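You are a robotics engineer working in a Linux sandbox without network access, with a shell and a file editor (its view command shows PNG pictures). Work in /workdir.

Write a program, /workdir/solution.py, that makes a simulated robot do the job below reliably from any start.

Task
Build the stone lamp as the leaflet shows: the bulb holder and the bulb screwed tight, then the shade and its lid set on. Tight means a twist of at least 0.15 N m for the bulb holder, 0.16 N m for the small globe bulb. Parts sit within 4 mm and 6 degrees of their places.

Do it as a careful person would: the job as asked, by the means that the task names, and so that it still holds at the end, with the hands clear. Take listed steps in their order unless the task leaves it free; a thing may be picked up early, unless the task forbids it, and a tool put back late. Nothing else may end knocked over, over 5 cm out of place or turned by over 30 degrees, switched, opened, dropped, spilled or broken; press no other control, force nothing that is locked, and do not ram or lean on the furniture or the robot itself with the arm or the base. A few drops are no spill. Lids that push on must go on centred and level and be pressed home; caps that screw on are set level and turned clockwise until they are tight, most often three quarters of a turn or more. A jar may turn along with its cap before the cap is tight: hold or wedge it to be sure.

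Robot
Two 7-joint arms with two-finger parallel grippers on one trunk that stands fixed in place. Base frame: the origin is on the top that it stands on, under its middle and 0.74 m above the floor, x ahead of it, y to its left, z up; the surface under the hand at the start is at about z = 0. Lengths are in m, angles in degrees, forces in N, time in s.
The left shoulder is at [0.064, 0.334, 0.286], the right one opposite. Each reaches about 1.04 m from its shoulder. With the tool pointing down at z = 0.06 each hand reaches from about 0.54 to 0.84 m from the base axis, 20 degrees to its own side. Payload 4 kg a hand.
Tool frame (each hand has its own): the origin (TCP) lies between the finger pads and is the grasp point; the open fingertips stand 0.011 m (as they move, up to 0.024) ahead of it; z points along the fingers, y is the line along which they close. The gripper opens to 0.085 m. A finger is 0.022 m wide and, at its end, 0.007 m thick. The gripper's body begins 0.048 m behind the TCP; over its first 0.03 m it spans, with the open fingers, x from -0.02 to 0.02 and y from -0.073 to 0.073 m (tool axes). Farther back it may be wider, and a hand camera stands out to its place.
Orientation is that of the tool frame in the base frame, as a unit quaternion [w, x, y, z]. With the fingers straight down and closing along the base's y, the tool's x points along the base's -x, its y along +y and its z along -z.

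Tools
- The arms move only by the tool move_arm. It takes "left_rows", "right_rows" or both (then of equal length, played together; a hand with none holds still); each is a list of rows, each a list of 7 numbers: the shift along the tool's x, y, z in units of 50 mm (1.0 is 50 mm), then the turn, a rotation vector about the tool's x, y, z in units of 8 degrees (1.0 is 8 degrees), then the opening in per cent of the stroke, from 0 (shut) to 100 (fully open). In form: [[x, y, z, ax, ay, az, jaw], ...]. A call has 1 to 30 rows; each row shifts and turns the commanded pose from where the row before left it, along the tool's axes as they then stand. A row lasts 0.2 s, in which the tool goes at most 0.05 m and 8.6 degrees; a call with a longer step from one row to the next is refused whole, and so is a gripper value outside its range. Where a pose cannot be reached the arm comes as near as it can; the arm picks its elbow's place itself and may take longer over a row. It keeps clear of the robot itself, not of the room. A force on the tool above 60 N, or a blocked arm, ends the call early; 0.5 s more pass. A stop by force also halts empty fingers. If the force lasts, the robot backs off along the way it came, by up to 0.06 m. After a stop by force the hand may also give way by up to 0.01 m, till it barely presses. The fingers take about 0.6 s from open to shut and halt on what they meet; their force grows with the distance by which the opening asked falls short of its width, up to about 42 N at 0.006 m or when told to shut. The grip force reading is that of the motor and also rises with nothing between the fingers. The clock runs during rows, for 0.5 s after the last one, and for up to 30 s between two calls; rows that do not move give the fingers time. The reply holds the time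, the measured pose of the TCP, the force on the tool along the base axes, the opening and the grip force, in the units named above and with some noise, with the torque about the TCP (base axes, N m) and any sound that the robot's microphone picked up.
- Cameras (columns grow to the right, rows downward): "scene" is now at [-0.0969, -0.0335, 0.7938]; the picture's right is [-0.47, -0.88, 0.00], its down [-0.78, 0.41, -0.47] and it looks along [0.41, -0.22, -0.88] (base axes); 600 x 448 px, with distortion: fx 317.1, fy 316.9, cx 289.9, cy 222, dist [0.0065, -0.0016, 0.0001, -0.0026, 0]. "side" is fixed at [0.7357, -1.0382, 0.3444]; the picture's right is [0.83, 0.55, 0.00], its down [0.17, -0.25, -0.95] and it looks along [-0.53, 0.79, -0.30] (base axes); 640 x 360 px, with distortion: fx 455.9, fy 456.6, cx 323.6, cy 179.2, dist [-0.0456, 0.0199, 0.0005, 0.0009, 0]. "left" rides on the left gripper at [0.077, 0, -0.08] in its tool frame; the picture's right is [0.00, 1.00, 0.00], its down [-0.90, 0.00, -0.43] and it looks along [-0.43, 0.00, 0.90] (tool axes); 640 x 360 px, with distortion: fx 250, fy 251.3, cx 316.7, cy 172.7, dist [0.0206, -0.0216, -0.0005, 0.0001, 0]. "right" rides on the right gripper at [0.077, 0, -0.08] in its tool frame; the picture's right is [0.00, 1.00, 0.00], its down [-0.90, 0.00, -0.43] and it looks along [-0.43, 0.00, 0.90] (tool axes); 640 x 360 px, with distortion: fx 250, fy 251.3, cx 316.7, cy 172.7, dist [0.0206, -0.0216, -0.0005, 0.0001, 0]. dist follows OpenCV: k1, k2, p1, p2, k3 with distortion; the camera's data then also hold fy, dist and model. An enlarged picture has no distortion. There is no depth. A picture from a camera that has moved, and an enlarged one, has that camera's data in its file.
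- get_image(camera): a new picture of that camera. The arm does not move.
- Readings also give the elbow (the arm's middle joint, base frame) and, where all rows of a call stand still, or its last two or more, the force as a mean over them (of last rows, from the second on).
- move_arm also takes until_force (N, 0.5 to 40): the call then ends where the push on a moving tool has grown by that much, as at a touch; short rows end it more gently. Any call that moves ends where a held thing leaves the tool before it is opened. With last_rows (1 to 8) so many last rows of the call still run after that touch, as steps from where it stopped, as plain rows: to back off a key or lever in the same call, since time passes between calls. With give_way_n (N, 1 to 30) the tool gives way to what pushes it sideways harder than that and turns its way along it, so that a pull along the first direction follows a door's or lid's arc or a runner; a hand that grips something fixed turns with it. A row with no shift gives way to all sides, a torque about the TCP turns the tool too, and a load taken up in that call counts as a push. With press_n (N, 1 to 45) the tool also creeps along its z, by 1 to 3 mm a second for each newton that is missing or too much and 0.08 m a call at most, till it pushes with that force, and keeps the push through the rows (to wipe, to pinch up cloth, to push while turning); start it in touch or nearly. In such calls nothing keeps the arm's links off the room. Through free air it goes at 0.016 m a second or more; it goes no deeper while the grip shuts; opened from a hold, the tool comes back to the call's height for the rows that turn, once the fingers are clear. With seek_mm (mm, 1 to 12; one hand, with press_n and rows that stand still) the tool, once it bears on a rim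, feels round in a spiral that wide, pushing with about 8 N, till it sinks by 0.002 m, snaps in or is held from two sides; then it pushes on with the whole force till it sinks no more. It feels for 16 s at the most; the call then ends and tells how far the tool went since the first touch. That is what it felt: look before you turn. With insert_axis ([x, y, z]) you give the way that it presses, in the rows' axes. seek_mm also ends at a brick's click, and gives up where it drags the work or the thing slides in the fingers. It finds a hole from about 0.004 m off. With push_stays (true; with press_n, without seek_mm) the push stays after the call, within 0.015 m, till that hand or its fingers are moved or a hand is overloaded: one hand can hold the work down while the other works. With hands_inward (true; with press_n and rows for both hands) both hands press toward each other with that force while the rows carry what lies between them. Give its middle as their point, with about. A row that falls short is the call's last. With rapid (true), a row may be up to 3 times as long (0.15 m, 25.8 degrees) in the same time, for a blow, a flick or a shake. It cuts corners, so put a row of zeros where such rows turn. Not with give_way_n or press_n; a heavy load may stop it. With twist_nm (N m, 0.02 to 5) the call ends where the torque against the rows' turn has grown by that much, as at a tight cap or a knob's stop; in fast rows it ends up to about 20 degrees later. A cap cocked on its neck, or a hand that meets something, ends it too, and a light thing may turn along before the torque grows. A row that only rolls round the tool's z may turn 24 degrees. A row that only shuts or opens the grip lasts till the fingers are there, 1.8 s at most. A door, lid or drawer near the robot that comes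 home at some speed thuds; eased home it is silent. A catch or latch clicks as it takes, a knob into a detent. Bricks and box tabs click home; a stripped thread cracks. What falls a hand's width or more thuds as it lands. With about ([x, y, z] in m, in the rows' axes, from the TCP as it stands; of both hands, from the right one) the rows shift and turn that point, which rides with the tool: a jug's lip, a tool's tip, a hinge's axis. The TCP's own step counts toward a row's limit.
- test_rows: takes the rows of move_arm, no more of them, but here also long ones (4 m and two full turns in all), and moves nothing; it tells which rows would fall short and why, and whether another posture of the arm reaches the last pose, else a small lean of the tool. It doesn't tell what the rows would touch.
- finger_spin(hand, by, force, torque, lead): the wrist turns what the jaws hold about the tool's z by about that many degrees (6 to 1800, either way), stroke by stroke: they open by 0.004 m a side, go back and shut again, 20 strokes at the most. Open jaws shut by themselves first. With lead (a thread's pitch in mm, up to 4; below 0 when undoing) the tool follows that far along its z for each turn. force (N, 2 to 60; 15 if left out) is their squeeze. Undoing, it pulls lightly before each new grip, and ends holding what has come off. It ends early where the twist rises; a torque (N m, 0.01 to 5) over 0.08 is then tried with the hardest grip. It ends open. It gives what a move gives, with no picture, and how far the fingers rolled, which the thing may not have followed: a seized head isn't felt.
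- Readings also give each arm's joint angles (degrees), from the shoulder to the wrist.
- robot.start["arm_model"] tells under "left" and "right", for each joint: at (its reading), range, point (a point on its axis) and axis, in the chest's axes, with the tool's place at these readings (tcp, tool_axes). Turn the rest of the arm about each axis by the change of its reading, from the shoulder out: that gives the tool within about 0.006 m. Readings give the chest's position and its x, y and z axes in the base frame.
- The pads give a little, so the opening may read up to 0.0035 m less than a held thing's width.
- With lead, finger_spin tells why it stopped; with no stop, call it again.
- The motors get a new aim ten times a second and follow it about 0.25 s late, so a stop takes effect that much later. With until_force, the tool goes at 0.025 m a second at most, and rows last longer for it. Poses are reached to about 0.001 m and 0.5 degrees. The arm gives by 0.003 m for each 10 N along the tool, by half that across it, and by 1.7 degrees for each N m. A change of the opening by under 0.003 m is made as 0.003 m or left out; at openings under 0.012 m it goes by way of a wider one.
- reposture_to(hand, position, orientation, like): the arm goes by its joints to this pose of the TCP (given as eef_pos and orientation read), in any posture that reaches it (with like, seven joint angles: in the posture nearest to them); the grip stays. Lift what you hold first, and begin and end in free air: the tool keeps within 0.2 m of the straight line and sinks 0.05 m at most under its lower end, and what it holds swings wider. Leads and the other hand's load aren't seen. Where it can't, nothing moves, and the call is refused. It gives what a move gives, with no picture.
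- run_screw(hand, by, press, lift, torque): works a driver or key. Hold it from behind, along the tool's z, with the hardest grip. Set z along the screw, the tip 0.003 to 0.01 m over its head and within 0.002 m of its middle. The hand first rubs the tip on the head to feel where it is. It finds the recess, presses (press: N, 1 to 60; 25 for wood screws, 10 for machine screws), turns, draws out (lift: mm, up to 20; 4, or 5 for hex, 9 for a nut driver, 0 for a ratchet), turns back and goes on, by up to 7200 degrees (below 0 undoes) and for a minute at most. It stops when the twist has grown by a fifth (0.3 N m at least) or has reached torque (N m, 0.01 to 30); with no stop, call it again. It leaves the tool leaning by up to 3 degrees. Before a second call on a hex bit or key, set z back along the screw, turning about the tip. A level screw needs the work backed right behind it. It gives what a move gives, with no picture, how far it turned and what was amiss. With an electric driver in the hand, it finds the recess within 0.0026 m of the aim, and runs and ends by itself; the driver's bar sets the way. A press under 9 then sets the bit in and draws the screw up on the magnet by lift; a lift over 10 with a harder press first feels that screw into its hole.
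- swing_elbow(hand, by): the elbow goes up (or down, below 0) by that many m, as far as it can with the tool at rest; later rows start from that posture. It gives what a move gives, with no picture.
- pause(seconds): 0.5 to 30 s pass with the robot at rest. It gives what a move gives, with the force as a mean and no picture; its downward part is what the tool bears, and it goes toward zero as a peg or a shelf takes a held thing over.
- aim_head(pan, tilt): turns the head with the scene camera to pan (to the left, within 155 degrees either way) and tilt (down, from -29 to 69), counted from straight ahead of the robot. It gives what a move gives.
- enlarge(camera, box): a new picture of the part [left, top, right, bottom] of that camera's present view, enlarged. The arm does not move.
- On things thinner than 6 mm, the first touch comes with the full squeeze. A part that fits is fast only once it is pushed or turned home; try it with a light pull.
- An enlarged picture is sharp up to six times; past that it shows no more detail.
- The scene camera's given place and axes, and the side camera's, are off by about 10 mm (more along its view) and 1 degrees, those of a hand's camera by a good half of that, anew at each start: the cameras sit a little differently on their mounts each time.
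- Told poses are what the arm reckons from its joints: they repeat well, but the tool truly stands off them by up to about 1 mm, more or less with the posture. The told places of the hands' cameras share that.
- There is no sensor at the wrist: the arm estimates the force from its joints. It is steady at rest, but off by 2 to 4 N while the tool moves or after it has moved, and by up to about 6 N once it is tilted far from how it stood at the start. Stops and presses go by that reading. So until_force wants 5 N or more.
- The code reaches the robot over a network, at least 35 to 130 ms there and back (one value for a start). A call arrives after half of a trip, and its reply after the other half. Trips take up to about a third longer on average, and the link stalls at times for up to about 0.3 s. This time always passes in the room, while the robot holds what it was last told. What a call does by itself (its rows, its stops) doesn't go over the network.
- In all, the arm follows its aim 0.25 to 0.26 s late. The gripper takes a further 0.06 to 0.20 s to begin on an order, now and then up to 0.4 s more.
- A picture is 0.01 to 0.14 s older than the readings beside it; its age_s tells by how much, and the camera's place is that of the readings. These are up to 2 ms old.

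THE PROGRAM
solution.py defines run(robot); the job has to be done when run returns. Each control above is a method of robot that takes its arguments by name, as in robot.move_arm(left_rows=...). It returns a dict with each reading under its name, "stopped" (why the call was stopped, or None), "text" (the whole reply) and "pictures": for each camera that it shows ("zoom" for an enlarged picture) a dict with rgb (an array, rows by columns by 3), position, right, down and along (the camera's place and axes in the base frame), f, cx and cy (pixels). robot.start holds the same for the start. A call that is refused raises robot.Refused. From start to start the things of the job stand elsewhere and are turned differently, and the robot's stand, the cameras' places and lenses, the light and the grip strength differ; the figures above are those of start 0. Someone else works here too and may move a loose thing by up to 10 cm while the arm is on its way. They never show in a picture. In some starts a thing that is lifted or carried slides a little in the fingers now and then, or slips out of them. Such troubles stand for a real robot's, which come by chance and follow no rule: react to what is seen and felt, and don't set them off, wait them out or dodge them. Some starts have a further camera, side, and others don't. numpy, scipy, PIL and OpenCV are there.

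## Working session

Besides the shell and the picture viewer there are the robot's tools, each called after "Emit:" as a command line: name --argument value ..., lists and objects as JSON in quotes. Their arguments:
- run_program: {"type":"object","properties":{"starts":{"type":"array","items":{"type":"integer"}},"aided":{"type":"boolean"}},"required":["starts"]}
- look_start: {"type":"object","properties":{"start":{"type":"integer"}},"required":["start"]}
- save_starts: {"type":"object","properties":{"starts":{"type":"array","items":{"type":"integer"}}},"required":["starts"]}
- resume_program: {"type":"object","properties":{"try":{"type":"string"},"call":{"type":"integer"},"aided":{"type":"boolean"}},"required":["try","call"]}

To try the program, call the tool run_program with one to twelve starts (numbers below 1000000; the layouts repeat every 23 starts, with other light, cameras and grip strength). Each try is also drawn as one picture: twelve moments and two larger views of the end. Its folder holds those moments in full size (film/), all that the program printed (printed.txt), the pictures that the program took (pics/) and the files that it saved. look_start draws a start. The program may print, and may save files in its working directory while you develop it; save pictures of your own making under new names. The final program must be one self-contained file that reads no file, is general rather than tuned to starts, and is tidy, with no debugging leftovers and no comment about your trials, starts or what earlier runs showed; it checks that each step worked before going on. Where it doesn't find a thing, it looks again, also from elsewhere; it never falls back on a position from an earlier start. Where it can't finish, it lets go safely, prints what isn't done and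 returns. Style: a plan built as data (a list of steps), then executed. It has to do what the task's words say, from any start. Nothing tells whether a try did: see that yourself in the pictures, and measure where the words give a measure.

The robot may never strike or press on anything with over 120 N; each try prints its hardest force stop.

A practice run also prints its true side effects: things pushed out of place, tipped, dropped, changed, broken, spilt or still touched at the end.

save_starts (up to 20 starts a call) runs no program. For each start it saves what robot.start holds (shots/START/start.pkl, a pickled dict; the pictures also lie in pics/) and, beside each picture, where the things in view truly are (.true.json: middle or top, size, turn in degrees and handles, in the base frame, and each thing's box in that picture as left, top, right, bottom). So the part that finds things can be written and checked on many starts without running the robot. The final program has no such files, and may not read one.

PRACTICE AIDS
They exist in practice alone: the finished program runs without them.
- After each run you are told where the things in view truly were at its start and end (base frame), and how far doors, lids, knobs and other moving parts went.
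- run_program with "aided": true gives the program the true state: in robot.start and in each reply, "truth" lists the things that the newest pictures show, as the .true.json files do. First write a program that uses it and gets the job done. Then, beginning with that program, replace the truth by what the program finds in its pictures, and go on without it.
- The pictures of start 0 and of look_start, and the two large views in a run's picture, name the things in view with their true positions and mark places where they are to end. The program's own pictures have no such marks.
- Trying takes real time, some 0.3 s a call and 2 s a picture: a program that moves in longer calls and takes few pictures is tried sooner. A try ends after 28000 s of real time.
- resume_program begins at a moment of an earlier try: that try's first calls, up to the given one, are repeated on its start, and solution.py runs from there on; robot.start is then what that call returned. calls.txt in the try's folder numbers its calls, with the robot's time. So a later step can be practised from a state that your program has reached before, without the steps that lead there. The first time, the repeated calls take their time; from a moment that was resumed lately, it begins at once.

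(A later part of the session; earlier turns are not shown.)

```bash
cd /workdir && cat src/d_*.py src/e_*.py src/f_*.py src/g_*.py
```

```text
# ----------------------------------------------------------------------------- the hand's shape

STROKE = 0.085


def fingertip(opening):
    """How far the fingertips stand ahead of the TCP; the fingers swing on 57 mm links."""
    return np.sqrt(0.057 ** 2 - (opening / 2 - 0.006) ** 2) - 0.0327


def as_boxes(spans):
    spans = np.array(spans, float)
    return (spans[:, ::2] + spans[:, 1::2]) / 2, np.abs(spans[:, 1::2] - spans[:, ::2]) / 2


def finger_boxes(opening):
    """Pads, their backs and the knuckles in the tool frame, as middles and half sizes."""
    tip, y = fingertip(opening), opening / 2
    spans = []
    for s in (1, -1):
        spans += [(-0.011, 0.011, s * y, s * (y + 0.007), tip - 0.038, tip),
                  (-0.008, 0.008, s * y, s * (y + 0.014), tip - 0.038, tip - 0.006),
                  (-0.014, 0.014, s * y, s * (y + 0.022), tip - 0.048, tip - 0.034),
                  (-0.019, 0.019, s * (y + 0.001), s * (0.044 + 0.37 * opening), tip - 0.066, tip - 0.042),
                  (-0.02, 0.02, s * 0.02, s * 0.073, -0.098, tip - 0.06)]
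    return as_boxes(spans)


def box_skin(middle, half, spacing):
    ticks = [np.linspace(-1, 1, int(2 * h / spacing) + 2) for h in half]
    grid = np.array(list(product(*ticks)))
    return middle + half * grid[np.abs(grid).max(axis=1) == 1]


def with_radius(points, radius=0.0):
    return np.column_stack([points, np.full(len(points), radius)])


@lru_cache(maxsize=64)
def finger_balls(opening):
    """The fingers as small balls (x, y, z, radius) in the tool frame."""
    pieces = zip(*finger_boxes(opening), [0.0035, 0.006, 0.007, 0.008, 0.012] * 2, [0, 0, 0.001, 0.002, 0.003] * 2)
    return np.vstack([with_radius(box_skin(middle, half, spacing), pad) for middle, half, spacing, pad in pieces])


def body_balls():
    """Palm, cameras and wrist in the same form."""
    boxes = as_boxes([(-0.02, 0.02, -0.03, 0.03, -0.1, -0.048), (-0.055, -0.03, -0.02, 0.02, -0.123, -0.083),
                      (0.065, 0.1, -0.016, 0.016, -0.115, -0.08), (0.04, 0.075, -0.012, 0.012, -0.126, -0.11),
                      (0.04, 0.085, -0.047, 0.047, -0.175, -0.135)])
    neck = [(0, 0, -h, 0.042 if h < 0.17 else 0.051) for h in np.arange(0.125, 0.34, 0.015)]
    return np.vstack([with_radius(box_skin(*box, 0.008), 0.003) for box in zip(*boxes)] + [neck])


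BODY = body_balls()
CAMERA = Pose(np.array([0.077, 0.0, -0.08]), rot_y(-25.5) @ rot_z(90))


# ----------------------------------------------------------------------------- what stands where

BOARD_TOP = 0.012
BOARD_HALF = np.array([0.13, 0.36])
BOARD_TRIM = 0.006
BULB_STAND = np.array([-0.06, -0.315, 0.014]), np.array([0.021, 0.021, 0.014])
BULB_IN_STAND = 0.0155
LEAFLET_HALF, LEAFLET_TOP, LEAFLET_LEAN = 0.21, 0.265, 30
ROBOT_POSTS = [([0.06, 0.33, 0.0], [0.06, 0.33, 0.29], 0.05), ([0.06, -0.33, 0.0], [0.06, -0.33, 0.29], 0.05),
               ([0.0, 0.0, 0.0], [0.0, 0.0, 0.1], 0.05), ([0.0, 0.0, 0.1], [-0.06, 0.0, 0.8], 0.04)]


@dataclass(eq=False)
class Part:
    kind: str
    pose: Pose
    score: float = 0.0

    @property
    def shape(self):
        return SHAPES[self.kind]

    @property
    def middle(self):
        return self.shape.middle(self.pose)


def post_distance(points, start, end, radius):
    start, along = np.asarray(start), np.subtract(end, start)
    share = np.clip((points - start) @ along / (along @ along), 0, 1)
    return np.linalg.norm(points - start - share[..., None] * along, axis=-1) - radius


class Room:
    """The board, the leaflet behind it, the lamp with what is built on it, and the loose parts."""

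    def __init__(self):
        self.board = self.leaflet = self.lamp = None
        self.parts, self.built, self.to_build = [], [], []

    def on_lamp(self, height):
        return self.lamp.raised(height)

    def lamp_pieces(self):
        if self.lamp is None:
            return []
        return [(FOOT, self.lamp), (ROD, self.lamp)] + [(SHAPES[kind], self.on_lamp(z)) for kind, z in self.built]

    def lamp_top(self):
        return max(pose.p[2] + shape.height for shape, pose in self.lamp_pieces())

    def loose(self, kind):
        return [part for part in self.parts if part.kind == kind]

    def missing(self, kind):
        return self.to_build.count(kind) - len(self.loose(kind))

    def note(self, part):
        """Takes a part just seen into the list, in place of older sightings of it."""
        self.parts = [old for old in self.parts if old.shape.distance(old.pose.inward(part.middle)) > 0.007]
        if self.missing(part.kind) <= 0:
            self.parts.remove(min(self.loose(part.kind), key=lambda old: old.score))
        self.parts.append(part)

    def things(self, but=None):
        return self.lamp_pieces() + [(part.shape, part.pose) for part in self.parts if part is not but]

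    def board_edge(self, point):
        """How far a point lies outside the board, and the heading that leads off the board there."""
        spot = self.board.inward(point)[:2]
        over = np.abs(spot) - BOARD_HALF
        way = np.sign(spot) * (np.clip(over + 0.015, 0, None) if over.min() > -0.015 else over == over.max())
        way = self.board.R[:2, :2] @ way
        return float(box_distance(spot, 0, BOARD_HALF)), float(np.degrees(np.arctan2(way[1], way[0])))

    def ground_distance(self, points):
        if self.board is None:
            return points[..., 2]
        local = self.board.inward(points)
        plate = box_distance(local, 0, np.append(BOARD_HALF, BOARD_TOP))
        return np.minimum(np.minimum(points[..., 2], plate), box_distance(local, *BULB_STAND))

    def fixture_distance(self, points, posts=()):
        """Distance from the leaflet and from the robot's own posts."""
        gaps = [post_distance(points, *post) for post in [*ROBOT_POSTS, *posts]]
        if self.leaflet is not None:
            x, y, z = np.moveaxis(self.leaflet.inward(points), -1, 0)
            lean = np.radians(LEAFLET_LEAN)
            out = np.stack([z * np.sin(lean) - x * np.cos(lean), np.abs(y) - LEAFLET_HALF, z - LEAFLET_TOP])
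            gaps.append(np.linalg.norm(np.maximum(out, 0), axis=0) + np.minimum(out.max(axis=0), 0) - 0.008)
        return np.min(gaps, axis=0)

    def thing_distance(self, points, things, within=0.1):
        gaps = np.full(points.shape[:-1], within)
        for shape, pose in things:
            near = ((points - shape.middle(pose)) ** 2).sum(axis=-1) < (shape.size / 2 + within) ** 2
            if near.any():
                gaps[near] = np.minimum(gaps[near], shape.distance(pose.inward(points[near])))
        return gaps


def hidden_by(things):
    """A test for points that these things hide from a camera."""
    def hidden(view, points):
        result = np.zeros(len(points), bool)
        rays = unit(view.camera.p - points)
        for shape, pose in things:
            to_thing = shape.middle(pose) - points
            ahead = (to_thing * rays).sum(axis=1)
            near = (np.linalg.norm(np.cross(to_thing, rays), axis=1) < shape.size / 2) & (ahead > -shape.size / 2)
            if near.any():
                starts = points[near] + rays[near] * np.maximum(ahead[near] - shape.size / 2, 0)[:, None]
                result[near] |= shape.blocks(pose.inward(starts), rays[near] @ pose.R)
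        return result
    return hidden


# ----------------------------------------------------------------------------- telling parts apart

LOOKALIKES = (("spacer", "holder", "lid", "yellow stone"), ("white stone", "bulb"))
PLAIN_ENOUGH = 0.2


def merit(shape, pose, view, hidden=None):
    """How well a part explains a picture: its lines lie on edges and its paint fills it."""
    return agreement(shape, pose, view, hidden) * (0.2 + 0.8 * min(painted(shape, pose, view) / 0.7, 1))


def painted(shape, pose, view):
    """The share of the part's place in the picture that has its paint."""
    covered = silhouette(shape, pose, view)
    return float(view.paint(shape.paint)[covered].mean()) if covered.sum() > 20 else 0.0


def stances(shape, spot, room):
    """The ways in which a part may rest near this spot: its axis and the height under it."""
    outside, heading = room.board_edge(spot)
    floors = [BOARD_TOP] * (outside < 0.015) + [0.0] * (outside > -0.015)
    if np.linalg.norm((spot - room.lamp.p)[:2]) < FOOT.radius:
        floors.append(room.lamp.p[2] + FOOT.height)
    if shape is SHAPES["bulb"] and np.linalg.norm(room.board.inward(spot)[:2] - BULB_STAND[0][:2]) < 0.04:
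        yield UP, BULB_IN_STAND
    for floor in floors:
        yield UP, floor
        for tilt in shape.lying:
            for around in range(0, 180 if shape.flips else 360, 30):
                yield direction(around, tilt), floor
    if -0.02 < outside < shape.radius + 0.015:
        for tilt in (15, 30, 45):
            yield direction(heading, tilt), 0.0


def likelihood(shape, pose, floor, room):
    """How believable it is that a part stays as it is: standing, lying, or propped on the board's edge."""
    skin = pose.outward(shape.skin)
    gap = room.ground_distance(skin[skin[:, 2] > 0.0045]).min()
    if floor == 0 and gap < -0.004 or floor > 0 and room.board_edge(shape.middle(pose))[0] > 0.004:
        return 0.6
    if pose.tilt < 1:
        return 1.0
    propped = floor == 0 and gap < 0.003 and pose.tilt > 10
    return 0.9 if propped or any(abs(pose.tilt - tilt) < 12 for tilt in shape.lying) else 0.7


def identify(kinds, view, pixel, room, hidden=None):
    """The part, of these kinds, that best explains the picture around a pixel."""
    trials = []
    for kind in kinds:
        shape = SHAPES[kind]
        reaches = [shape.size * share for share in (0.2, 0.12, 0.07, 0.04)]
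        rough = []
        for axis, floor in stances(shape, view.ground(pixel, 0.02), room):
            square_to = LEVEL if axis is UP else ()
            pose = fit(shape, resting(shape, view, pixel, axis, floor), view, reaches, floor, square_to, hidden)
            rough.append((axis is not UP, -agreement(shape, pose, view, hidden, 0.002), pose, floor, square_to))
        for _, _, pose, floor, square_to in sorted(rough, key=lambda trial: trial[:2])[:6]:
            pose = fit(shape, pose, view, FINE, floor, square_to, hidden)
            if shape.flips and pose.tilt > 90:
                pose = shape.flipped(pose)
            trials.append(Part(kind, pose, likelihood(shape, pose, floor, room) * merit(shape, pose, view, hidden)))
    return max(trials, key=lambda part: part.score)


# ----------------------------------------------------------------------------- an arm

UPPER_ARM, FOREARM, WRIST = 0.4208, 0.3143, 0.3095
JOINT_RANGES = np.array([[-125, 125], [-45, 105], [-1, 1], [14, 141], [-140, 140], [12, 112], [-166, 166]], float)
TRAVEL_ROOM = 0.025


class Arm:
    """Readings, kinematics and motions of one arm. Joint angles are kept with the signs that
    make both arms alike; planning leaves the third joint at zero, with the elbow up."""

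    def __init__(self, robot, readings, room, name):
        self.robot, self.readings, self.room, self.name = robot, readings, room, name
        self.side = 1 if name == "left" else -1
        self.signs = np.array([-self.side, 1, self.side, 1, self.side, 1, self.side])
        self.shoulder = np.array(readings["chest position"]) + [0.06, 0.33 * self.side, 0]
        self.other, self.held, self.jaws = None, None, STROKE
        self.mount, self.grey = Pose(np.zeros(3)), np.full(3, 100.0)

    def read(self, key):
        return np.array(self.readings[f"{self.name}_{key}"], float)

    @property
    def pose(self):
        return Pose(self.read("eef_pos"), Rotation.from_quat(np.roll(self.read("orientation"), -1)).as_matrix())

    @property
    def opening(self):
        return float(self.read("opening"))

    def call(self, control, **arguments):
        reply = getattr(self.robot, control)(**arguments)
        self.readings.update({key: value for key, value in reply.items() if key != "pictures"})
        return reply

    # kinematics

    def links(self, q):
        """Elbow, wrist and tool pose for these joint angles."""
        upper = rot_z(q[0]) @ rot_y(q[1])
        lower = upper @ rot_z(q[2]) @ rot_y(q[3])
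        R = lower @ rot_z(q[4]) @ rot_y(q[5]) @ rot_z(q[6] + 180)
        elbow = self.shoulder + UPPER_ARM * upper[:, 2]
        wrist = elbow + FOREARM * lower[:, 2]
        return elbow, wrist, Pose(wrist + WRIST * R[:, 2], R)

    def solve(self, pose):
        """Joint angles for a tool pose; they may lie out of range."""
        w = pose.p - WRIST * pose.axis - self.shoulder
        far = np.linalg.norm(w)
        bend = np.arccos(np.clip((far ** 2 - UPPER_ARM ** 2 - FOREARM ** 2) / (2 * UPPER_ARM * FOREARM), -1, 1))
        lift = np.arccos(w[2] / far) - np.arctan2(FOREARM * np.sin(bend), UPPER_ARM + FOREARM * np.cos(bend))
        swing = np.arctan2(w[1], w[0])
        m = (rot_z(np.degrees(swing)) @ rot_y(np.degrees(lift + bend))).T @ pose.R
        hand = np.arctan2(m[1, 2], m[0, 2]), np.arccos(np.clip(m[2, 2], -1, 1)), np.arctan2(-m[2, 1], m[2, 0])
        return np.degrees([swing, lift, 0, bend, *hand])

    def slack(self, pose):
        """By how many degrees the tightest joint stays within its range at this pose."""
        q = self.solve(pose)
        return float(np.delete(np.minimum(q - JOINT_RANGES[:, 0], JOINT_RANGES[:, 1] - q), 2).min())

    def joints(self):
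        q, true = self.solve(self.pose), self.signs * self.read("joint angles")
        q[6] += 360 * np.round((true[6] - q[6]) / 360)
        return q

    def posts(self, parked=False):
        """The arm as thick rods, for the other one to keep clear of."""
        elbow, wrist, tool = self.links(self.solve(self.berth()) if parked else self.signs * self.read("joint angles"))
        return [(self.shoulder, elbow, 0.065), (elbow, wrist, 0.06), (wrist, tool.p - 0.1 * tool.axis, 0.06),
                (tool.outward(np.array([0.03, 0, -0.13])), tool.p - 0.05 * tool.axis, 0.085)]

    # keeping clear

    def balls(self):
        """The hand, roughly, and what it holds."""
        balls = [BODY[::3], BODY[-15:], finger_balls(round(self.opening, 3))[::3]]
        if self.held is not None:
            balls.append(with_radius(self.held.pose.outward(self.held.shape.skin[::2])))
        return np.vstack(balls)

    def gaps(self, poses, balls, things, parked=False):
        """For each ball of the arm at these poses: its gap to the ground, and to anything else."""
        spots = []
        for pose in poses:
            elbow, wrist, _ = self.links(self.solve(pose))
            spots += [np.column_stack([pose.outward(balls[:, :3]), balls[:, 3]]),
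                      with_radius(np.linspace(elbow, wrist, 6), 0.05)]
        points, radii = np.vstack(spots)[:, :3], np.vstack(spots)[:, 3]
        rest = np.minimum(self.room.fixture_distance(points, self.other.posts(parked)),
                          self.room.thing_distance(points, things))
        return self.room.ground_distance(points) - radii, rest - radii

    def clearance(self, poses, balls):
        return float(np.min(self.gaps(poses, balls, self.room.things())))

    def sweep(self, stops):
        """Poses, one row apart, along straight lines between these joint angles."""
        path, last = [self.links(stops[0])[2]], None
        for start, end in zip(stops, stops[1:]):
            for q in np.linspace(start, end, int(np.abs(end - start).sum() / 2) + 2):
                pose = self.links(q)[2]
                far, swing = path[-1].gap(pose)
                if far > 0.04 or swing > 8:
                    path.append(last)
                last = pose
            path.append(last)
        return path

    def route(self, goal):
        """The lowest clear way to the goal, or None."""
        balls, start = self.balls(), self.pose
        needed = min(TRAVEL_ROOM, 0.7 * self.clearance([start, goal], balls) - 0.001)
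        for height in (0.0, 0.15, 0.21, 0.27, 0.33, 0.39, 0.45):
            tops = [self.solve(end.raised(max(0, height - end.p[2]))) for end in (start, goal)]
            here = self.joints()
            tops[0][6] += 360 * np.round((here[6] - tops[0][6]) / 360)
            tops = [np.clip(q, JOINT_RANGES[:, 0] - 4, JOINT_RANGES[:, 1] + 4) for q in tops]
            path = self.sweep([here, *tops, self.solve(goal)])
            away = [pose for pose in path if min(pose.gap(start)[0], pose.gap(goal)[0]) > 0.08]
            if self.clearance(path, balls) >= needed and (not away or self.clearance(away, balls) >= TRAVEL_ROOM):
                return path[1:-1] + [goal]
        return None

    # moving

    def play(self, rows, **options):
        """Runs rows with the jaws as they are; returns why they were stopped, if they were."""
        for first in range(0, len(rows), 30):
            batch = [[*map(float, row), 100 * self.jaws / STROKE] for row in rows[first:first + 30]]
            stopped = self.call("move_arm", **{f"{self.name}_rows": batch}, **options)["stopped"]
            if self.held is not None and self.opening < 1.6 * self.held.shape.band[0]:
                kind, self.held = self.held.kind, None
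                raise Trouble(f"the {kind} slipped out of the {self.name} hand")
            if stopped:
                return stopped
        return None

    def follow(self, *poses, step=0.04, **options):
        """Goes through these poses in straight lines."""
        rows, last = [], self.pose
        for pose in poses:
            start, (far, swing) = last, last.gap(pose)
            count = int(max(far / step, swing / 8.3, 0) + 0.9999)
            for k in range(count):
                following = start.toward(pose, (k + 1) / count)
                move, last = last.inverse() @ following, following
                rows.append([*move.p / 0.05, *Rotation.from_matrix(move.R).as_rotvec(degrees=True) / 8])
        return self.play(rows, **options)

    def is_at(self, pose, distance=0.004, angle=2.0):
        far, swing = self.pose.gap(pose)
        return far < distance and swing < angle

    def settle(self, pose):
        """Goes straight to a near pose, and takes out what error is left."""
        for _ in range(3):
            if self.is_at(pose, 0.0004, 0.4):
                return
            self.follow(pose, step=0.015)
        if not self.is_at(pose, 0.002):
            raise Trouble(f"the {self.name} hand does not reach a pose it needs")

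    def travel(self, goal):
        for _ in range(2):
            if self.is_at(goal):
                return
            path = self.route(goal)
            if path is None:
                raise Trouble(f"there is no clear way for the {self.name} hand")
            self.follow(*path, step=0.045)
        if not self.is_at(goal):
            self.reposture(goal)

    def reposture(self, goal):
        """Takes the arm out of a posture in which rows do not get it to the goal."""
        self.follow(self.pose.raised(max(0, 0.4 - self.pose.p[2])))
        high = goal.raised(max(0, 0.4 - goal.p[2]))
        like = np.clip(self.solve(high), *JOINT_RANGES.T)
        high = self.links(like)[2]
        try:
            self.call("reposture_to", hand=self.name, position=high.p.tolist(), like=(self.signs * like).tolist(),
                      orientation=np.roll(Rotation.from_matrix(high.R).as_quat(), 1).tolist())
        except self.robot.Refused as refusal:
            raise Trouble(f"the {self.name} arm finds no other posture: {refusal}") from refusal
        self.follow(*self.route(goal) or [])
        if not self.is_at(goal):
            raise Trouble(f"the {self.name} hand does not get where it should")

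    def set_jaws(self, opening):
        self.jaws = min(opening, STROKE)
        self.play([np.zeros(6)])

    def twist(self):
        """The torque about the vertical, read at rest."""
        self.call("pause", seconds=0.5)
        return float(self.read("torque")[2])

    def berth(self):
        """A pose out at the arm's own side, where it leaves the board to the other one."""
        y = self.side * max(0.4, self.side * self.room.board.p[1] + 0.42)
        aside = y - self.shoulder[1]
        ahead = np.sqrt(max(0.3 ** 2 - aside ** 2, 0.1 ** 2))
        return Pose(np.array([self.shoulder[0] + ahead, y, 0.38]), downward(np.degrees(np.arctan2(aside, ahead))))

    def park(self):
        self.travel(self.berth())

    # looking

    def picture(self, box=(0, 0, 640, 360)):
        return self.robot.enlarge(camera=self.name, box=[float(v) for v in box])["pictures"]["zoom"]

    def view(self, box=(0, 0, 640, 360)):
        return View(self.picture(box), self.grey, self.mount, self.pose, self.opening)

    def close_up(self, point, radius):
        """An enlarged view of a ball around the point."""
        lens = self.robot.start["pictures"][self.name]
        x, y, z = (self.pose @ CAMERA @ self.mount).inward(point)
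        z = max(z, 0.02)
        half = np.clip(lens["f"] * radius * (x * x + y * y + z * z) ** 0.5 / z ** 2, 32, 180)
        u = np.clip(lens["cx"] + lens["f"] * x / z, half, 640 - half)
        v = np.clip(lens["cy"] + lens["f"] * y / z, half, 360 - half)
        return self.view((u - half, v - half, u + half, v + half))
```

```bash
cd /workdir && cat src/h_*.py src/i_*.py src/j_*.py
```

```text
# ----------------------------------------------------------------------------- board, leaflet and lamp

def flat_grid(xs, ys, height):
    return np.stack([*np.meshgrid(xs, ys, indexing="ij"), np.full((len(xs), len(ys)), height)], axis=-1)


def greyness(views, points):
    """At these points: 1 where the views show grey or white, -1 where they show wood."""
    total = np.zeros(points.shape[:2])
    for view in views:
        total += view.shows(points) * (2 * view.sample(view.paint("grey"), points) - 1)
    return total / len(views)


def best_place(evidence, inside, around):
    """Where a mask is most unlike the band around it: the cell, and by how much."""
    kernel = inside / inside.sum() - around / around.sum()
    scores = cv2.filter2D(evidence, -1, kernel, borderType=cv2.BORDER_CONSTANT)
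    return np.unravel_index(scores.argmax(), scores.shape), float(scores.max())


def find_board(views):
    """The board's pose: a grey rectangle with wood all round it."""
    cell = 0.005
    grid = flat_grid(np.arange(0, 0.8, cell), np.arange(-0.9, 0.9, cell), BOARD_TOP)
    evidence = np.zeros(grid.shape[:2])
    for view in views:
        warm, seen = tones(view.sample(view.rgb, grid), view.grey)[1], view.shows(grid)
        evidence += seen * np.clip((np.percentile(warm[seen], [15, 85]).mean() - warm) / 0.15, -1, 1) / len(views)
    patch = flat_grid(np.arange(-55, 56) * cell, np.arange(-85, 86) * cell, 0)
    trials = []
    for yaw in range(-24, 25, 3):
        outside = box_distance((patch @ rot_z(yaw))[..., :2], 0, BOARD_HALF - BOARD_TRIM)
        place, score = best_place(evidence, (outside < 0) & (outside > -0.04), (outside > 0.004) & (outside < 0.025))
        trials.append((score, Pose(grid[place] * [1, 1, 0], rot_z(yaw))))
    score, board = max(trials, key=lambda trial: trial[0])
    if score < 0.5:
        raise Trouble("the board is not to be seen")
    return board


def board_grey(view, board):
    """The colour that the lit board has in this camera."""
    grid = board.outward(flat_grid(*(np.linspace(-0.9, 0.9, 60) * half for half in BOARD_HALF), BOARD_TOP))
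    colours = view.sample(view.rgb, grid)[view.shows(grid)]
    if len(colours) < 300:
        raise Trouble("too little of the board is in view")
    light, warm, _ = tones(colours, view.grey)
    plain = np.abs(warm - np.median(warm)) < 0.1
    return np.median(colours[plain & (light >= np.percentile(light[plain], 30))], axis=0)


def align_board(room, views, reaches, turning=True):
    """Puts the border of the board's grey top on the pictures' edges."""
    half = BOARD_HALF - BOARD_TRIM
    spots, normals = [], []
    for k, sign in product((0, 1), (1, -1)):
        for along in np.arange(0.01 - half[1 - k], half[1 - k] - 0.005, 0.006):
            spots.append([*np.roll([sign * half[k], along], k), BOARD_TOP])
            normals.append([*np.roll([sign, 0], k), 0])
    for reach in reaches:
        points, across = room.board.outward(np.array(spots)), np.array(normals) @ room.board.R.T
        rows, offsets, weights = [np.zeros((0, 3))], [[]], [[]]
        for view in views:
            seen = view.shows(points) & ~hidden_by(room.things())(view, points)
            if seen.sum() > 8:
                offset, plain, _ = find_edges(view, "grey", points[seen], across[seen], seen[seen], reach)
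                rows.append(np.column_stack([across[seen, :2], np.cross(points - room.board.p, across)[seen, 2]]))
                offsets.append(offset)
                weights.append(plain)
        firm = np.diag([1, 1, 0.2 if turning else 1e3])
        step = solve(np.vstack(rows), np.concatenate(offsets), np.concatenate(weights), reach, firm, np.zeros(3))
        room.board = Pose(room.board.p + [*step[:2], 0], rot_z(np.degrees(step[2])) @ room.board.R)


def find_leaflet(views, board):
    """The middle of the leaflet's foot: a pale slope that rises from the wood behind the board."""
    cell, trials = 0.005, []
    ys = np.arange(-0.7, 0.7, cell)
    width = np.abs(np.arange(-50, 51) * cell)[None] - LEAFLET_HALF
    for x in BOARD_HALF[0] + np.arange(0.01, 0.2, 0.004):
        slope = flat_grid(np.linspace(0.002, 0.02, 4), ys, 0)
        slope[..., 2] = slope[..., 0] / np.tan(np.radians(LEAFLET_LEAN))
        before = flat_grid(np.array([-0.009, -0.004]), ys, 0)
        pale, wood = (greyness(views, board.outward(g + [x, 0, 0])).mean(axis=0) for g in (slope, before))
        (_, at), score = best_place((pale - np.maximum(wood, -0.5))[None], width < 0, width > 0)
        trials.append((score, board @ Pose(np.array([x, ys[at], 0]))))
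    score, foot = max(trials, key=lambda trial: trial[0])
    return foot if score > 0.3 else None


def find_lamp(views, board):
    """The lamp's foot is the one wide round thing on the board."""
    cell = 0.004
    grid = board.outward(flat_grid(*(np.arange(-half, half, cell) for half in BOARD_HALF + 0.03), 0.025))
    brown = sum(view.shows(grid) * view.sample(view.paint("brown"), grid) for view in views) / len(views)
    far = np.linalg.norm(flat_grid(*[np.arange(-22, 23) * cell] * 2, 0), axis=-1)
    place, score = best_place(brown - 0.5 * greyness(views, grid), far < 0.06, (far > 0.07) & (far < 0.085))
    if score < 0.35:
        raise Trouble("the lamp base is not to be seen")
    return Pose(np.append(grid[place][:2], BOARD_TOP))


def align_lamp(room, views, reaches, in_hand=(), above=0.0, arm=None):
    """Puts the lamp's lines above some height on the pictures' edges and tells how well they
    fit. Given the arm, it also works out how the camera truly sits on that hand."""
    before = room.lamp.p[:2]
    for reach in reaches:
        pieces, rows, offsets, weights = room.lamp_pieces(), [], [], []
        for view, piece in product(views, pieces):
            if piece[0] is FOOT and reach < 0.002 or piece[1].p[2] + piece[0].height < above:
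                continue
            others = [other for other in pieces if other is not piece] + room.things()[len(pieces):] + list(in_hand)
            points, across, offset, weight, *_ = match(*piece, view, reach, 0.002, hidden_by(others))
            camera, high = view.camera, points[:, 2] > above
            rows.append(np.hstack([across[:, :2], -across @ camera.R, np.cross(across, points - camera.p) @ camera.R])[high])
            offsets.append(offset[high])
            weights.append(weight[high])
        rows, offsets, weights = np.vstack(rows), np.concatenate(offsets), np.concatenate(weights)
        firm, off = np.diag([0.7] * 2 + [1e4] * 6), np.zeros(8)
        if above:
            off[:2] = room.lamp.p[:2] - before
        if arm is not None:
            firm = np.diag([0.1, 0.1, 0.4, 0.4, 0.1, 0.2, 0.2, 0.2])
            off[2:] = *arm.mount.p, *Rotation.from_matrix(arm.mount.R).as_rotvec()
        step = solve(rows, offsets, weights, reach, firm, -firm @ off)
        room.lamp = room.lamp.shifted([*step[:2], 0])
        if arm is not None:
            arm.mount = arm.mount @ Pose(step[2:5], turn(step[5:]))
            for view in views:
                view.mount = arm.mount
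    return float(np.sum(weights / (1 + (offsets / 0.0006) ** 2)) / max(len(weights), 40))


def viewpoints(arm, target, distance, lean, aside=0.0):
    """Poses in reach from which the hand's camera shows the target, above the fingertips."""
    offset = CAMERA.outward(distance * unit(np.array([np.tan(np.radians(aside)), -0.15, 1])))
    poses = [Pose(target - R @ offset, R) for R in (downward(heading, lean) for heading in range(0, 360, 15))]
    return [pose for pose in poses if arm.slack(pose) > 3]


def go_to_any(arm, poses):
    """Goes to the first of these poses that is well clear, and tells whether there was one."""
    for pose in poses:
        if pose.p[2] > 0.13 and arm.clearance([pose], arm.balls()) > 0.03 and arm.route(pose):
            arm.travel(pose)
            return True
    return False


def calibrate(arm):
    """Views the lamp from several sides, which tells where it is and how the camera sits."""
    room, views = arm.room, []
    stations = [(-130, 0.27, 5, 15), (-75, 0.25, -25, -20), (-20, 0.33, -5, 0), (30, 0.25, -25, 20),
                (80, 0.27, 5, -15), (130, 0.25, -20, 0)]
    for wrist_turn, distance, lean, aside in stations:
        poses = viewpoints(arm, room.on_lamp(0.08).p, distance, lean, aside)
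        if go_to_any(arm, sorted(poses, key=lambda pose: abs(arm.solve(pose)[6] - wrist_turn))):
            views.append(arm.close_up(room.on_lamp(0.05).p, 0.1))
            align_lamp(room, views[-1:], (0.016, 0.01, 0.006, 0.004, 0.002))
            views += [arm.close_up(room.on_lamp(0.03).p, 0.03), arm.close_up(room.on_lamp(0.15).p, 0.025)]
    reaches = (0.012, 0.008, 0.005, 0.003, 0.002, 0.0015, 0.0012, 0.001)
    if len(views) < 9 or align_lamp(room, views, reaches, arm=arm) < 0.15:
        raise Trouble(f"the {arm.name} camera's views of the lamp do not agree")


# ----------------------------------------------------------------------------- the loose parts

def in_sight(arm, view, point):
    """Whether neither the robot nor the leaflet stands between the camera and the point."""
    ray = np.linspace(point + 0.01 * unit(view.camera.p - point), view.camera.p, 40)
    return arm.room.fixture_distance(ray, arm.other.posts() + arm.posts()[:1]).min() > 0


def examine(arm, kind, point):
    """Looks closely at what may be a part of this kind; notes and returns what it is, or None."""
    room = arm.room
    view = arm.close_up(point, 0.6 * SHAPES[kind].size + 0.008)
    kinds = [k for k in next((group for group in LOOKALIKES if kind in group), [kind]) if k in room.to_build]
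    others = [(shape, pose) for shape, pose in room.things() if shape.distance(pose.inward(point)) > 0.007]
    part = identify(kinds, view, view.project(point), room, hidden_by(others))
    if part.score < PLAIN_ENOUGH:
        return None
    room.note(part)
    return part


def forget_gone(arm, view):
    """Strikes out the parts whose places are in plain view and empty."""
    room = arm.room
    for part in list(room.parts):
        skin = part.pose.outward(part.shape.skin[::7])
        seen = view.shows(skin, 0.004) & ~hidden_by(room.things(but=part))(view, skin)
        if seen.all() and in_sight(arm, view, part.middle) and painted(part.shape, part.pose, view) < 0.15:
            room.parts.remove(part)


def unexplained(view, paint, room, grid):
    """The paint at these points, apart from what belongs to known things."""
    known = np.any([silhouette(shape, pose, view) for shape, pose in room.things()], axis=0)
    known = cv2.dilate(known.astype(np.float32), np.ones((5, 5)))
    return view.sample(view.paint(paint) * (1 - known), grid)


def scan(arm):
    """Brings the list of loose parts up to date with all that the hand's camera shows from here."""
    room, view, cell = arm.room, arm.view(), 0.003
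    forget_gone(arm, view)
    grid = room.board.outward(flat_grid(*(np.arange(-half, half, cell) for half in BOARD_HALF + 0.35), 0.02))
    far = np.linalg.norm(flat_grid(*[np.arange(-16, 17) * cell] * 2, 0), axis=-1)
    wanted = [kind for kind in SHAPES if room.missing(kind) > 0]
    seen = view.shows(grid) & (np.linalg.norm(grid - view.camera.p, axis=-1) < 0.7) if wanted else None
    for kind in sorted(wanted, key=lambda kind: -SHAPES[kind].size):
        shape, looks = SHAPES[kind], 0
        unseen = cv2.dilate(1 - seen.astype(np.uint8), (far < 0.7 * shape.radius).astype(np.uint8))
        kernel = np.where(far < shape.radius, 1 / np.sum(far < shape.radius), 0)
        halo = (far > shape.radius + 0.006) & (far < shape.radius + 0.016)
        kernel -= (1 if shape.paint == "white" else 0.3) * halo / halo.sum()
        untried = unseen == 0
        for _ in range(15):
            if room.missing(kind) <= 0 or looks > room.to_build.count(kind) + 2:
                break
            paint = unexplained(view, shape.paint, room, grid) * seen
            scores = cv2.filter2D(paint, -1, kernel) * untried
            if scores.max() < 0.25:
                break
            point = grid[np.unravel_index(scores.argmax(), scores.shape)]
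            untried &= np.linalg.norm(grid - point, axis=-1) > shape.radius + 0.005
            for _ in range(3):
                weights = paint * (np.linalg.norm(grid - point, axis=-1) < 0.55 * shape.size) + 1e-9
                point = np.tensordot(weights, grid) / weights.sum()
            if in_sight(arm, view, point):
                looks += 1
                examine(arm, kind, point)
    return view


# ----------------------------------------------------------------------------- choosing a grip

LEANS = (0, 15, -15, 32, -32, 45, -45, 60, -60, 75, -75, 90, -90)
ROLLS = range(0, 360, 15)
HOVER = 0.06


@dataclass(frozen=True)
class Put:
    """Brings a part down on the lamp. Its underside meets the lamp at the height entry and rests
    at seat, both counted from the lamp's underside. A ring may slide the last bit by itself."""
    kind: str
    entry: float
    seat: float
    ring: bool = False

    def __str__(self):
        return f"put the {self.kind} on"


@dataclass(frozen=True)
class Screw:
    """Turns the topmost part, of this pitch, till it is tight with its underside at seat."""
    kind: str
    pitch: float
    seat: float

    def __str__(self):
        return f"screw the {self.kind} tight"


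@dataclass
class Pick:
    arm: Arm
    part: Part
    tool: Pose
    held: Pose
    opening: float
    cost: float

    @property
    def hover(self):
        return self.tool.shifted(-HOVER * self.tool.axis)


def tool_pose(place, roll, held):
    """Where the tool is when the part that it holds like this is at the place."""
    return place @ Pose(np.zeros(3), rot_z(roll)) @ held.inverse()


def hand_balls(*openings):
    return np.vstack([BODY] + [finger_balls(round(min(opening, STROKE), 4)) for opening in openings])


@lru_cache(maxsize=None)
def grips(kind, lean):
    """Where the part's origin may lie in the tool frame when its axis leans so between the
    pads, and a cost that is low for a long and central line of contact; cheapest first."""
    shape, R = SHAPES[kind], downward(0, lean).T
    radius, low, high = shape.band
    tip = fingertip(2 * radius)
    middles = np.array([(x, 0, tip + z) for x in np.arange(-8, 9) * 0.0015 for z in np.arange(-0.026, 0.01, 0.001)])
    line = middles[:, None] + np.linspace(-0.5, 0.5, 30)[:, None] * (high - low) * R[:, 2]
    on_pad = np.all([(np.abs(shifted[..., 0]) < 0.0095) & (np.abs(shifted[..., 2] - tip + 0.017) < 0.017)
                     for shifted in (line - 0.002 * R[:, 0], line + 0.002 * R[:, 0])], axis=0)
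    length = on_pad.mean(axis=1) * (high - low)
    aside = np.abs((line[..., 0] * on_pad).sum(axis=1)) / np.maximum(on_pad.sum(axis=1), 1)
    costs = 0.003 / np.maximum(length, 1e-6) + 30 * aside + 3 * np.abs(middles[:, 2] - tip + 0.008)
    origins, balls = middles - R[:, 2] * (low + high) / 2, hand_balls(2 * radius + 0.006)
    balls = balls[balls[:, 2] > -0.1]
    usable = [k for k in np.argsort(costs) if length[k] > 0.002
              and (shape.distance((balls[:, :3] - origins[k]) @ R) - balls[:, 3]).min() > 0.002]
    return origins[usable], costs[usable]


def release_height(room, step, held):
    """How low the hand can bring a part that it holds like this before it meets the lamp."""
    width = 2 * SHAPES[step.kind].band[0]
    balls = hand_balls(width, width + 0.01)
    points = held.inward(balls[:, :3]) + room.lamp.p
    near = np.hypot(*(points - room.lamp.p)[:, :2].T) < FOOT.radius + balls[:, 3]
    heights = np.arange(step.seat, room.lamp_top() - room.lamp.p[2] + 0.004, 0.002)
    gaps = room.thing_distance(points[near] + heights[:, None, None] * UP, room.lamp_pieces(), 0.06) - balls[near, 3]
    blocked = np.flatnonzero(gaps.min(axis=1) < 0.0005)
    return heights[blocked[-1]] + 0.002 if len(blocked) else step.seat


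def lookout(room, step, roll, held):
    """The pose short of the lamp from which the camera shows both the lamp's top and the part."""
    back = rot_z(roll) @ [-SHAPES[step.kind].radius - 0.02, 0, 0]
    return tool_pose(Pose(np.append(room.lamp.p[:2], room.lamp_top() + 0.022) + back), roll, held)


def strain(arm, poses):
    """A cost for working near the joints' limits; infinite beyond them."""
    slack = min(arm.slack(pose) for pose in poses)
    return np.inf if slack < 1.5 else 0.02 * max(0, 15 - slack)


def plan_entry(arm, step, held, near=None):
    """The cost, roll and release height for bringing the part on; the cost is infinite if it can't be."""
    room, shape = arm.room, SHAPES[step.kind]
    release = release_height(room, step, held)
    if release > (step.entry - shape.height - 0.002 if step.ring else step.seat):
        return np.inf, 0, release
    options = []
    for roll in ROLLS:
        poses = [lookout(room, step, roll, held)]
        poses += [tool_pose(room.on_lamp(z), roll, held) for z in np.linspace(room.lamp_top(), release, 3)]
        swing = 0 if near is None else abs(arm.solve(poses[0])[6] - near)
        options.append((strain(arm, poses) + 0.0007 * swing, roll, poses))
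    balls, loose = hand_balls(2 * shape.radius + 0.01)[::2], room.things()[len(room.lamp_pieces()):]
    for cost, roll, poses in sorted(options, key=lambda option: option[0]):
        if cost == np.inf or np.min(arm.gaps(poses, balls, loose, parked=True)) > 0.012:
            return cost + 15 * (release - step.seat), roll, release
    return np.inf, 0, release


def rough_picks(arms, part, step, shunned):
    """For each way to face the part, the best grip that keeps the fingertips off the ground."""
    shape, room = part.shape, arms[0].room
    width = 2 * shape.band[0]
    tips = np.vstack([middle + half * np.array(list(product((-1, 0, 1), (-1, 1), (1,))))
                      for opening in (width, width + 0.012) for middle, half in zip(*finger_boxes(opening))
                      if middle[2] + half[2] > 0])
    places = [part.pose, shape.flipped(part.pose)] if shape.flips else [part.pose]
    for place, lean, roll in product(places, LEANS, ROLLS):
        R = place.R @ downward(roll, lean)
        slant = angle_between(R[:, 2], -UP)
        origins, costs = grips(part.kind, lean) if slant < 63 else ((), ())
        if not len(origins):
            continue
        spots = place.p + (tips - origins[:, None]) @ R.T
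        free = np.flatnonzero(room.ground_distance(spots).min(axis=1) > 0.0012)
        if not len(free):
            continue
        held = Pose(origins[free[0]], downward(0, lean).T)
        tool = tool_pose(place, roll, held)
        cost = costs[free[0]] + 0.012 * abs(lean - (32 if step.ring else 0)) + 0.015 * max(0, slant - 33)
        for arm in arms:
            pick = Pick(arm, part, tool, held, width, cost)
            pick.cost += strain(arm, [tool, pick.hover, tool.raised(HOVER)]) + 0.0005 * arm.pose.gap(tool)[1]
            pick.cost += sum(1.0 for old in shunned if old.arm is arm and old.tool.gap(tool)[0] < 0.03
                             and old.tool.gap(tool)[1] < 25)
            if pick.cost < np.inf:
                yield pick


def plan_pick(arms, part, step, shunned):
    """The best way to take the part, with a view to bringing it on; None if there is none."""
    best, entries, room = None, {}, arms[0].room
    for pick in sorted(rough_picks(arms, part, step, shunned), key=lambda pick: pick.cost):
        if best is not None and pick.cost >= best.cost:
            break
        poses, width = [pick.tool, pick.tool.toward(pick.hover, 0.4), pick.hover, pick.tool.raised(0.025)], pick.opening
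        for spare, extra in ((0.014, 0), (0.008, 0.2)):
            ground, rest = pick.arm.gaps(poses, hand_balls(width, width + spare), room.things(but=part), parked=True)
            if ground.min() > 0.0005 and rest.min() > 0.0015:
                break
        else:
            continue
        key = pick.arm.name, *np.round([*pick.held.p / 0.002, pick.held.axis[0] * 50])
        if key not in entries:
            entries[key] = min(plan_entry(pick.arm, step, pick.held)[0], 4)
        pick.opening = width + spare
        pick.cost += extra + 40 * max(0, 0.012 - rest.min()) + entries[key]
        if best is None or pick.cost < best.cost:
            best = pick
    return best


def plan_rest(arm):
    """A tool pose that sets the held part down in the open, as near as can be to how it rests."""
    room, held = arm.room, arm.held
    lean = np.degrees(np.arctan2(held.pose.axis[0], -held.pose.axis[2]))
    stable = (75, -75) if held.kind == "bulb" else (0,)
    slants = sorted(range(-45, 46, 5), key=lambda slant: min(abs(slant - lean - tilt) for tilt in stable))
    spots = room.board.outward(flat_grid(*(np.arange(0.04 - half, half - 0.035, 0.02) for half in BOARD_HALF), BOARD_TOP))
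    spots = spots.reshape(-1, 3)
    space = np.minimum(room.thing_distance(spots, room.things()), room.ground_distance(spots + 0.02 * UP) * 10 - 0.1)
    worth = np.minimum(space, held.shape.size / 2 + 0.04) - 0.05 * np.abs(spots[:, 1])
    balls = hand_balls(arm.opening, arm.opening + 0.01)
    for slant, spot, heading in product(slants[:7:2], spots[np.argsort(-worth)[:12]], range(0, 360, 30)):
        tool = Pose(np.zeros(3), downward(heading, slant))
        place = tool @ held.pose
        tool = tool.shifted(spot - [*held.shape.middle(place)[:2], held.shape.lowest(place)])
        tool = tool.raised(max(0.0, BOARD_TOP + 0.001 - tool.outward(finger_balls(0.03)[:, :3])[:, 2].min()))
        if strain(arm, [tool, tool.raised(HOVER)]) < np.inf:
            ground, rest = arm.gaps([tool], balls, room.things())
            if ground.min() > -0.002 and rest.min() > 0.008:
                return tool
    return None
```

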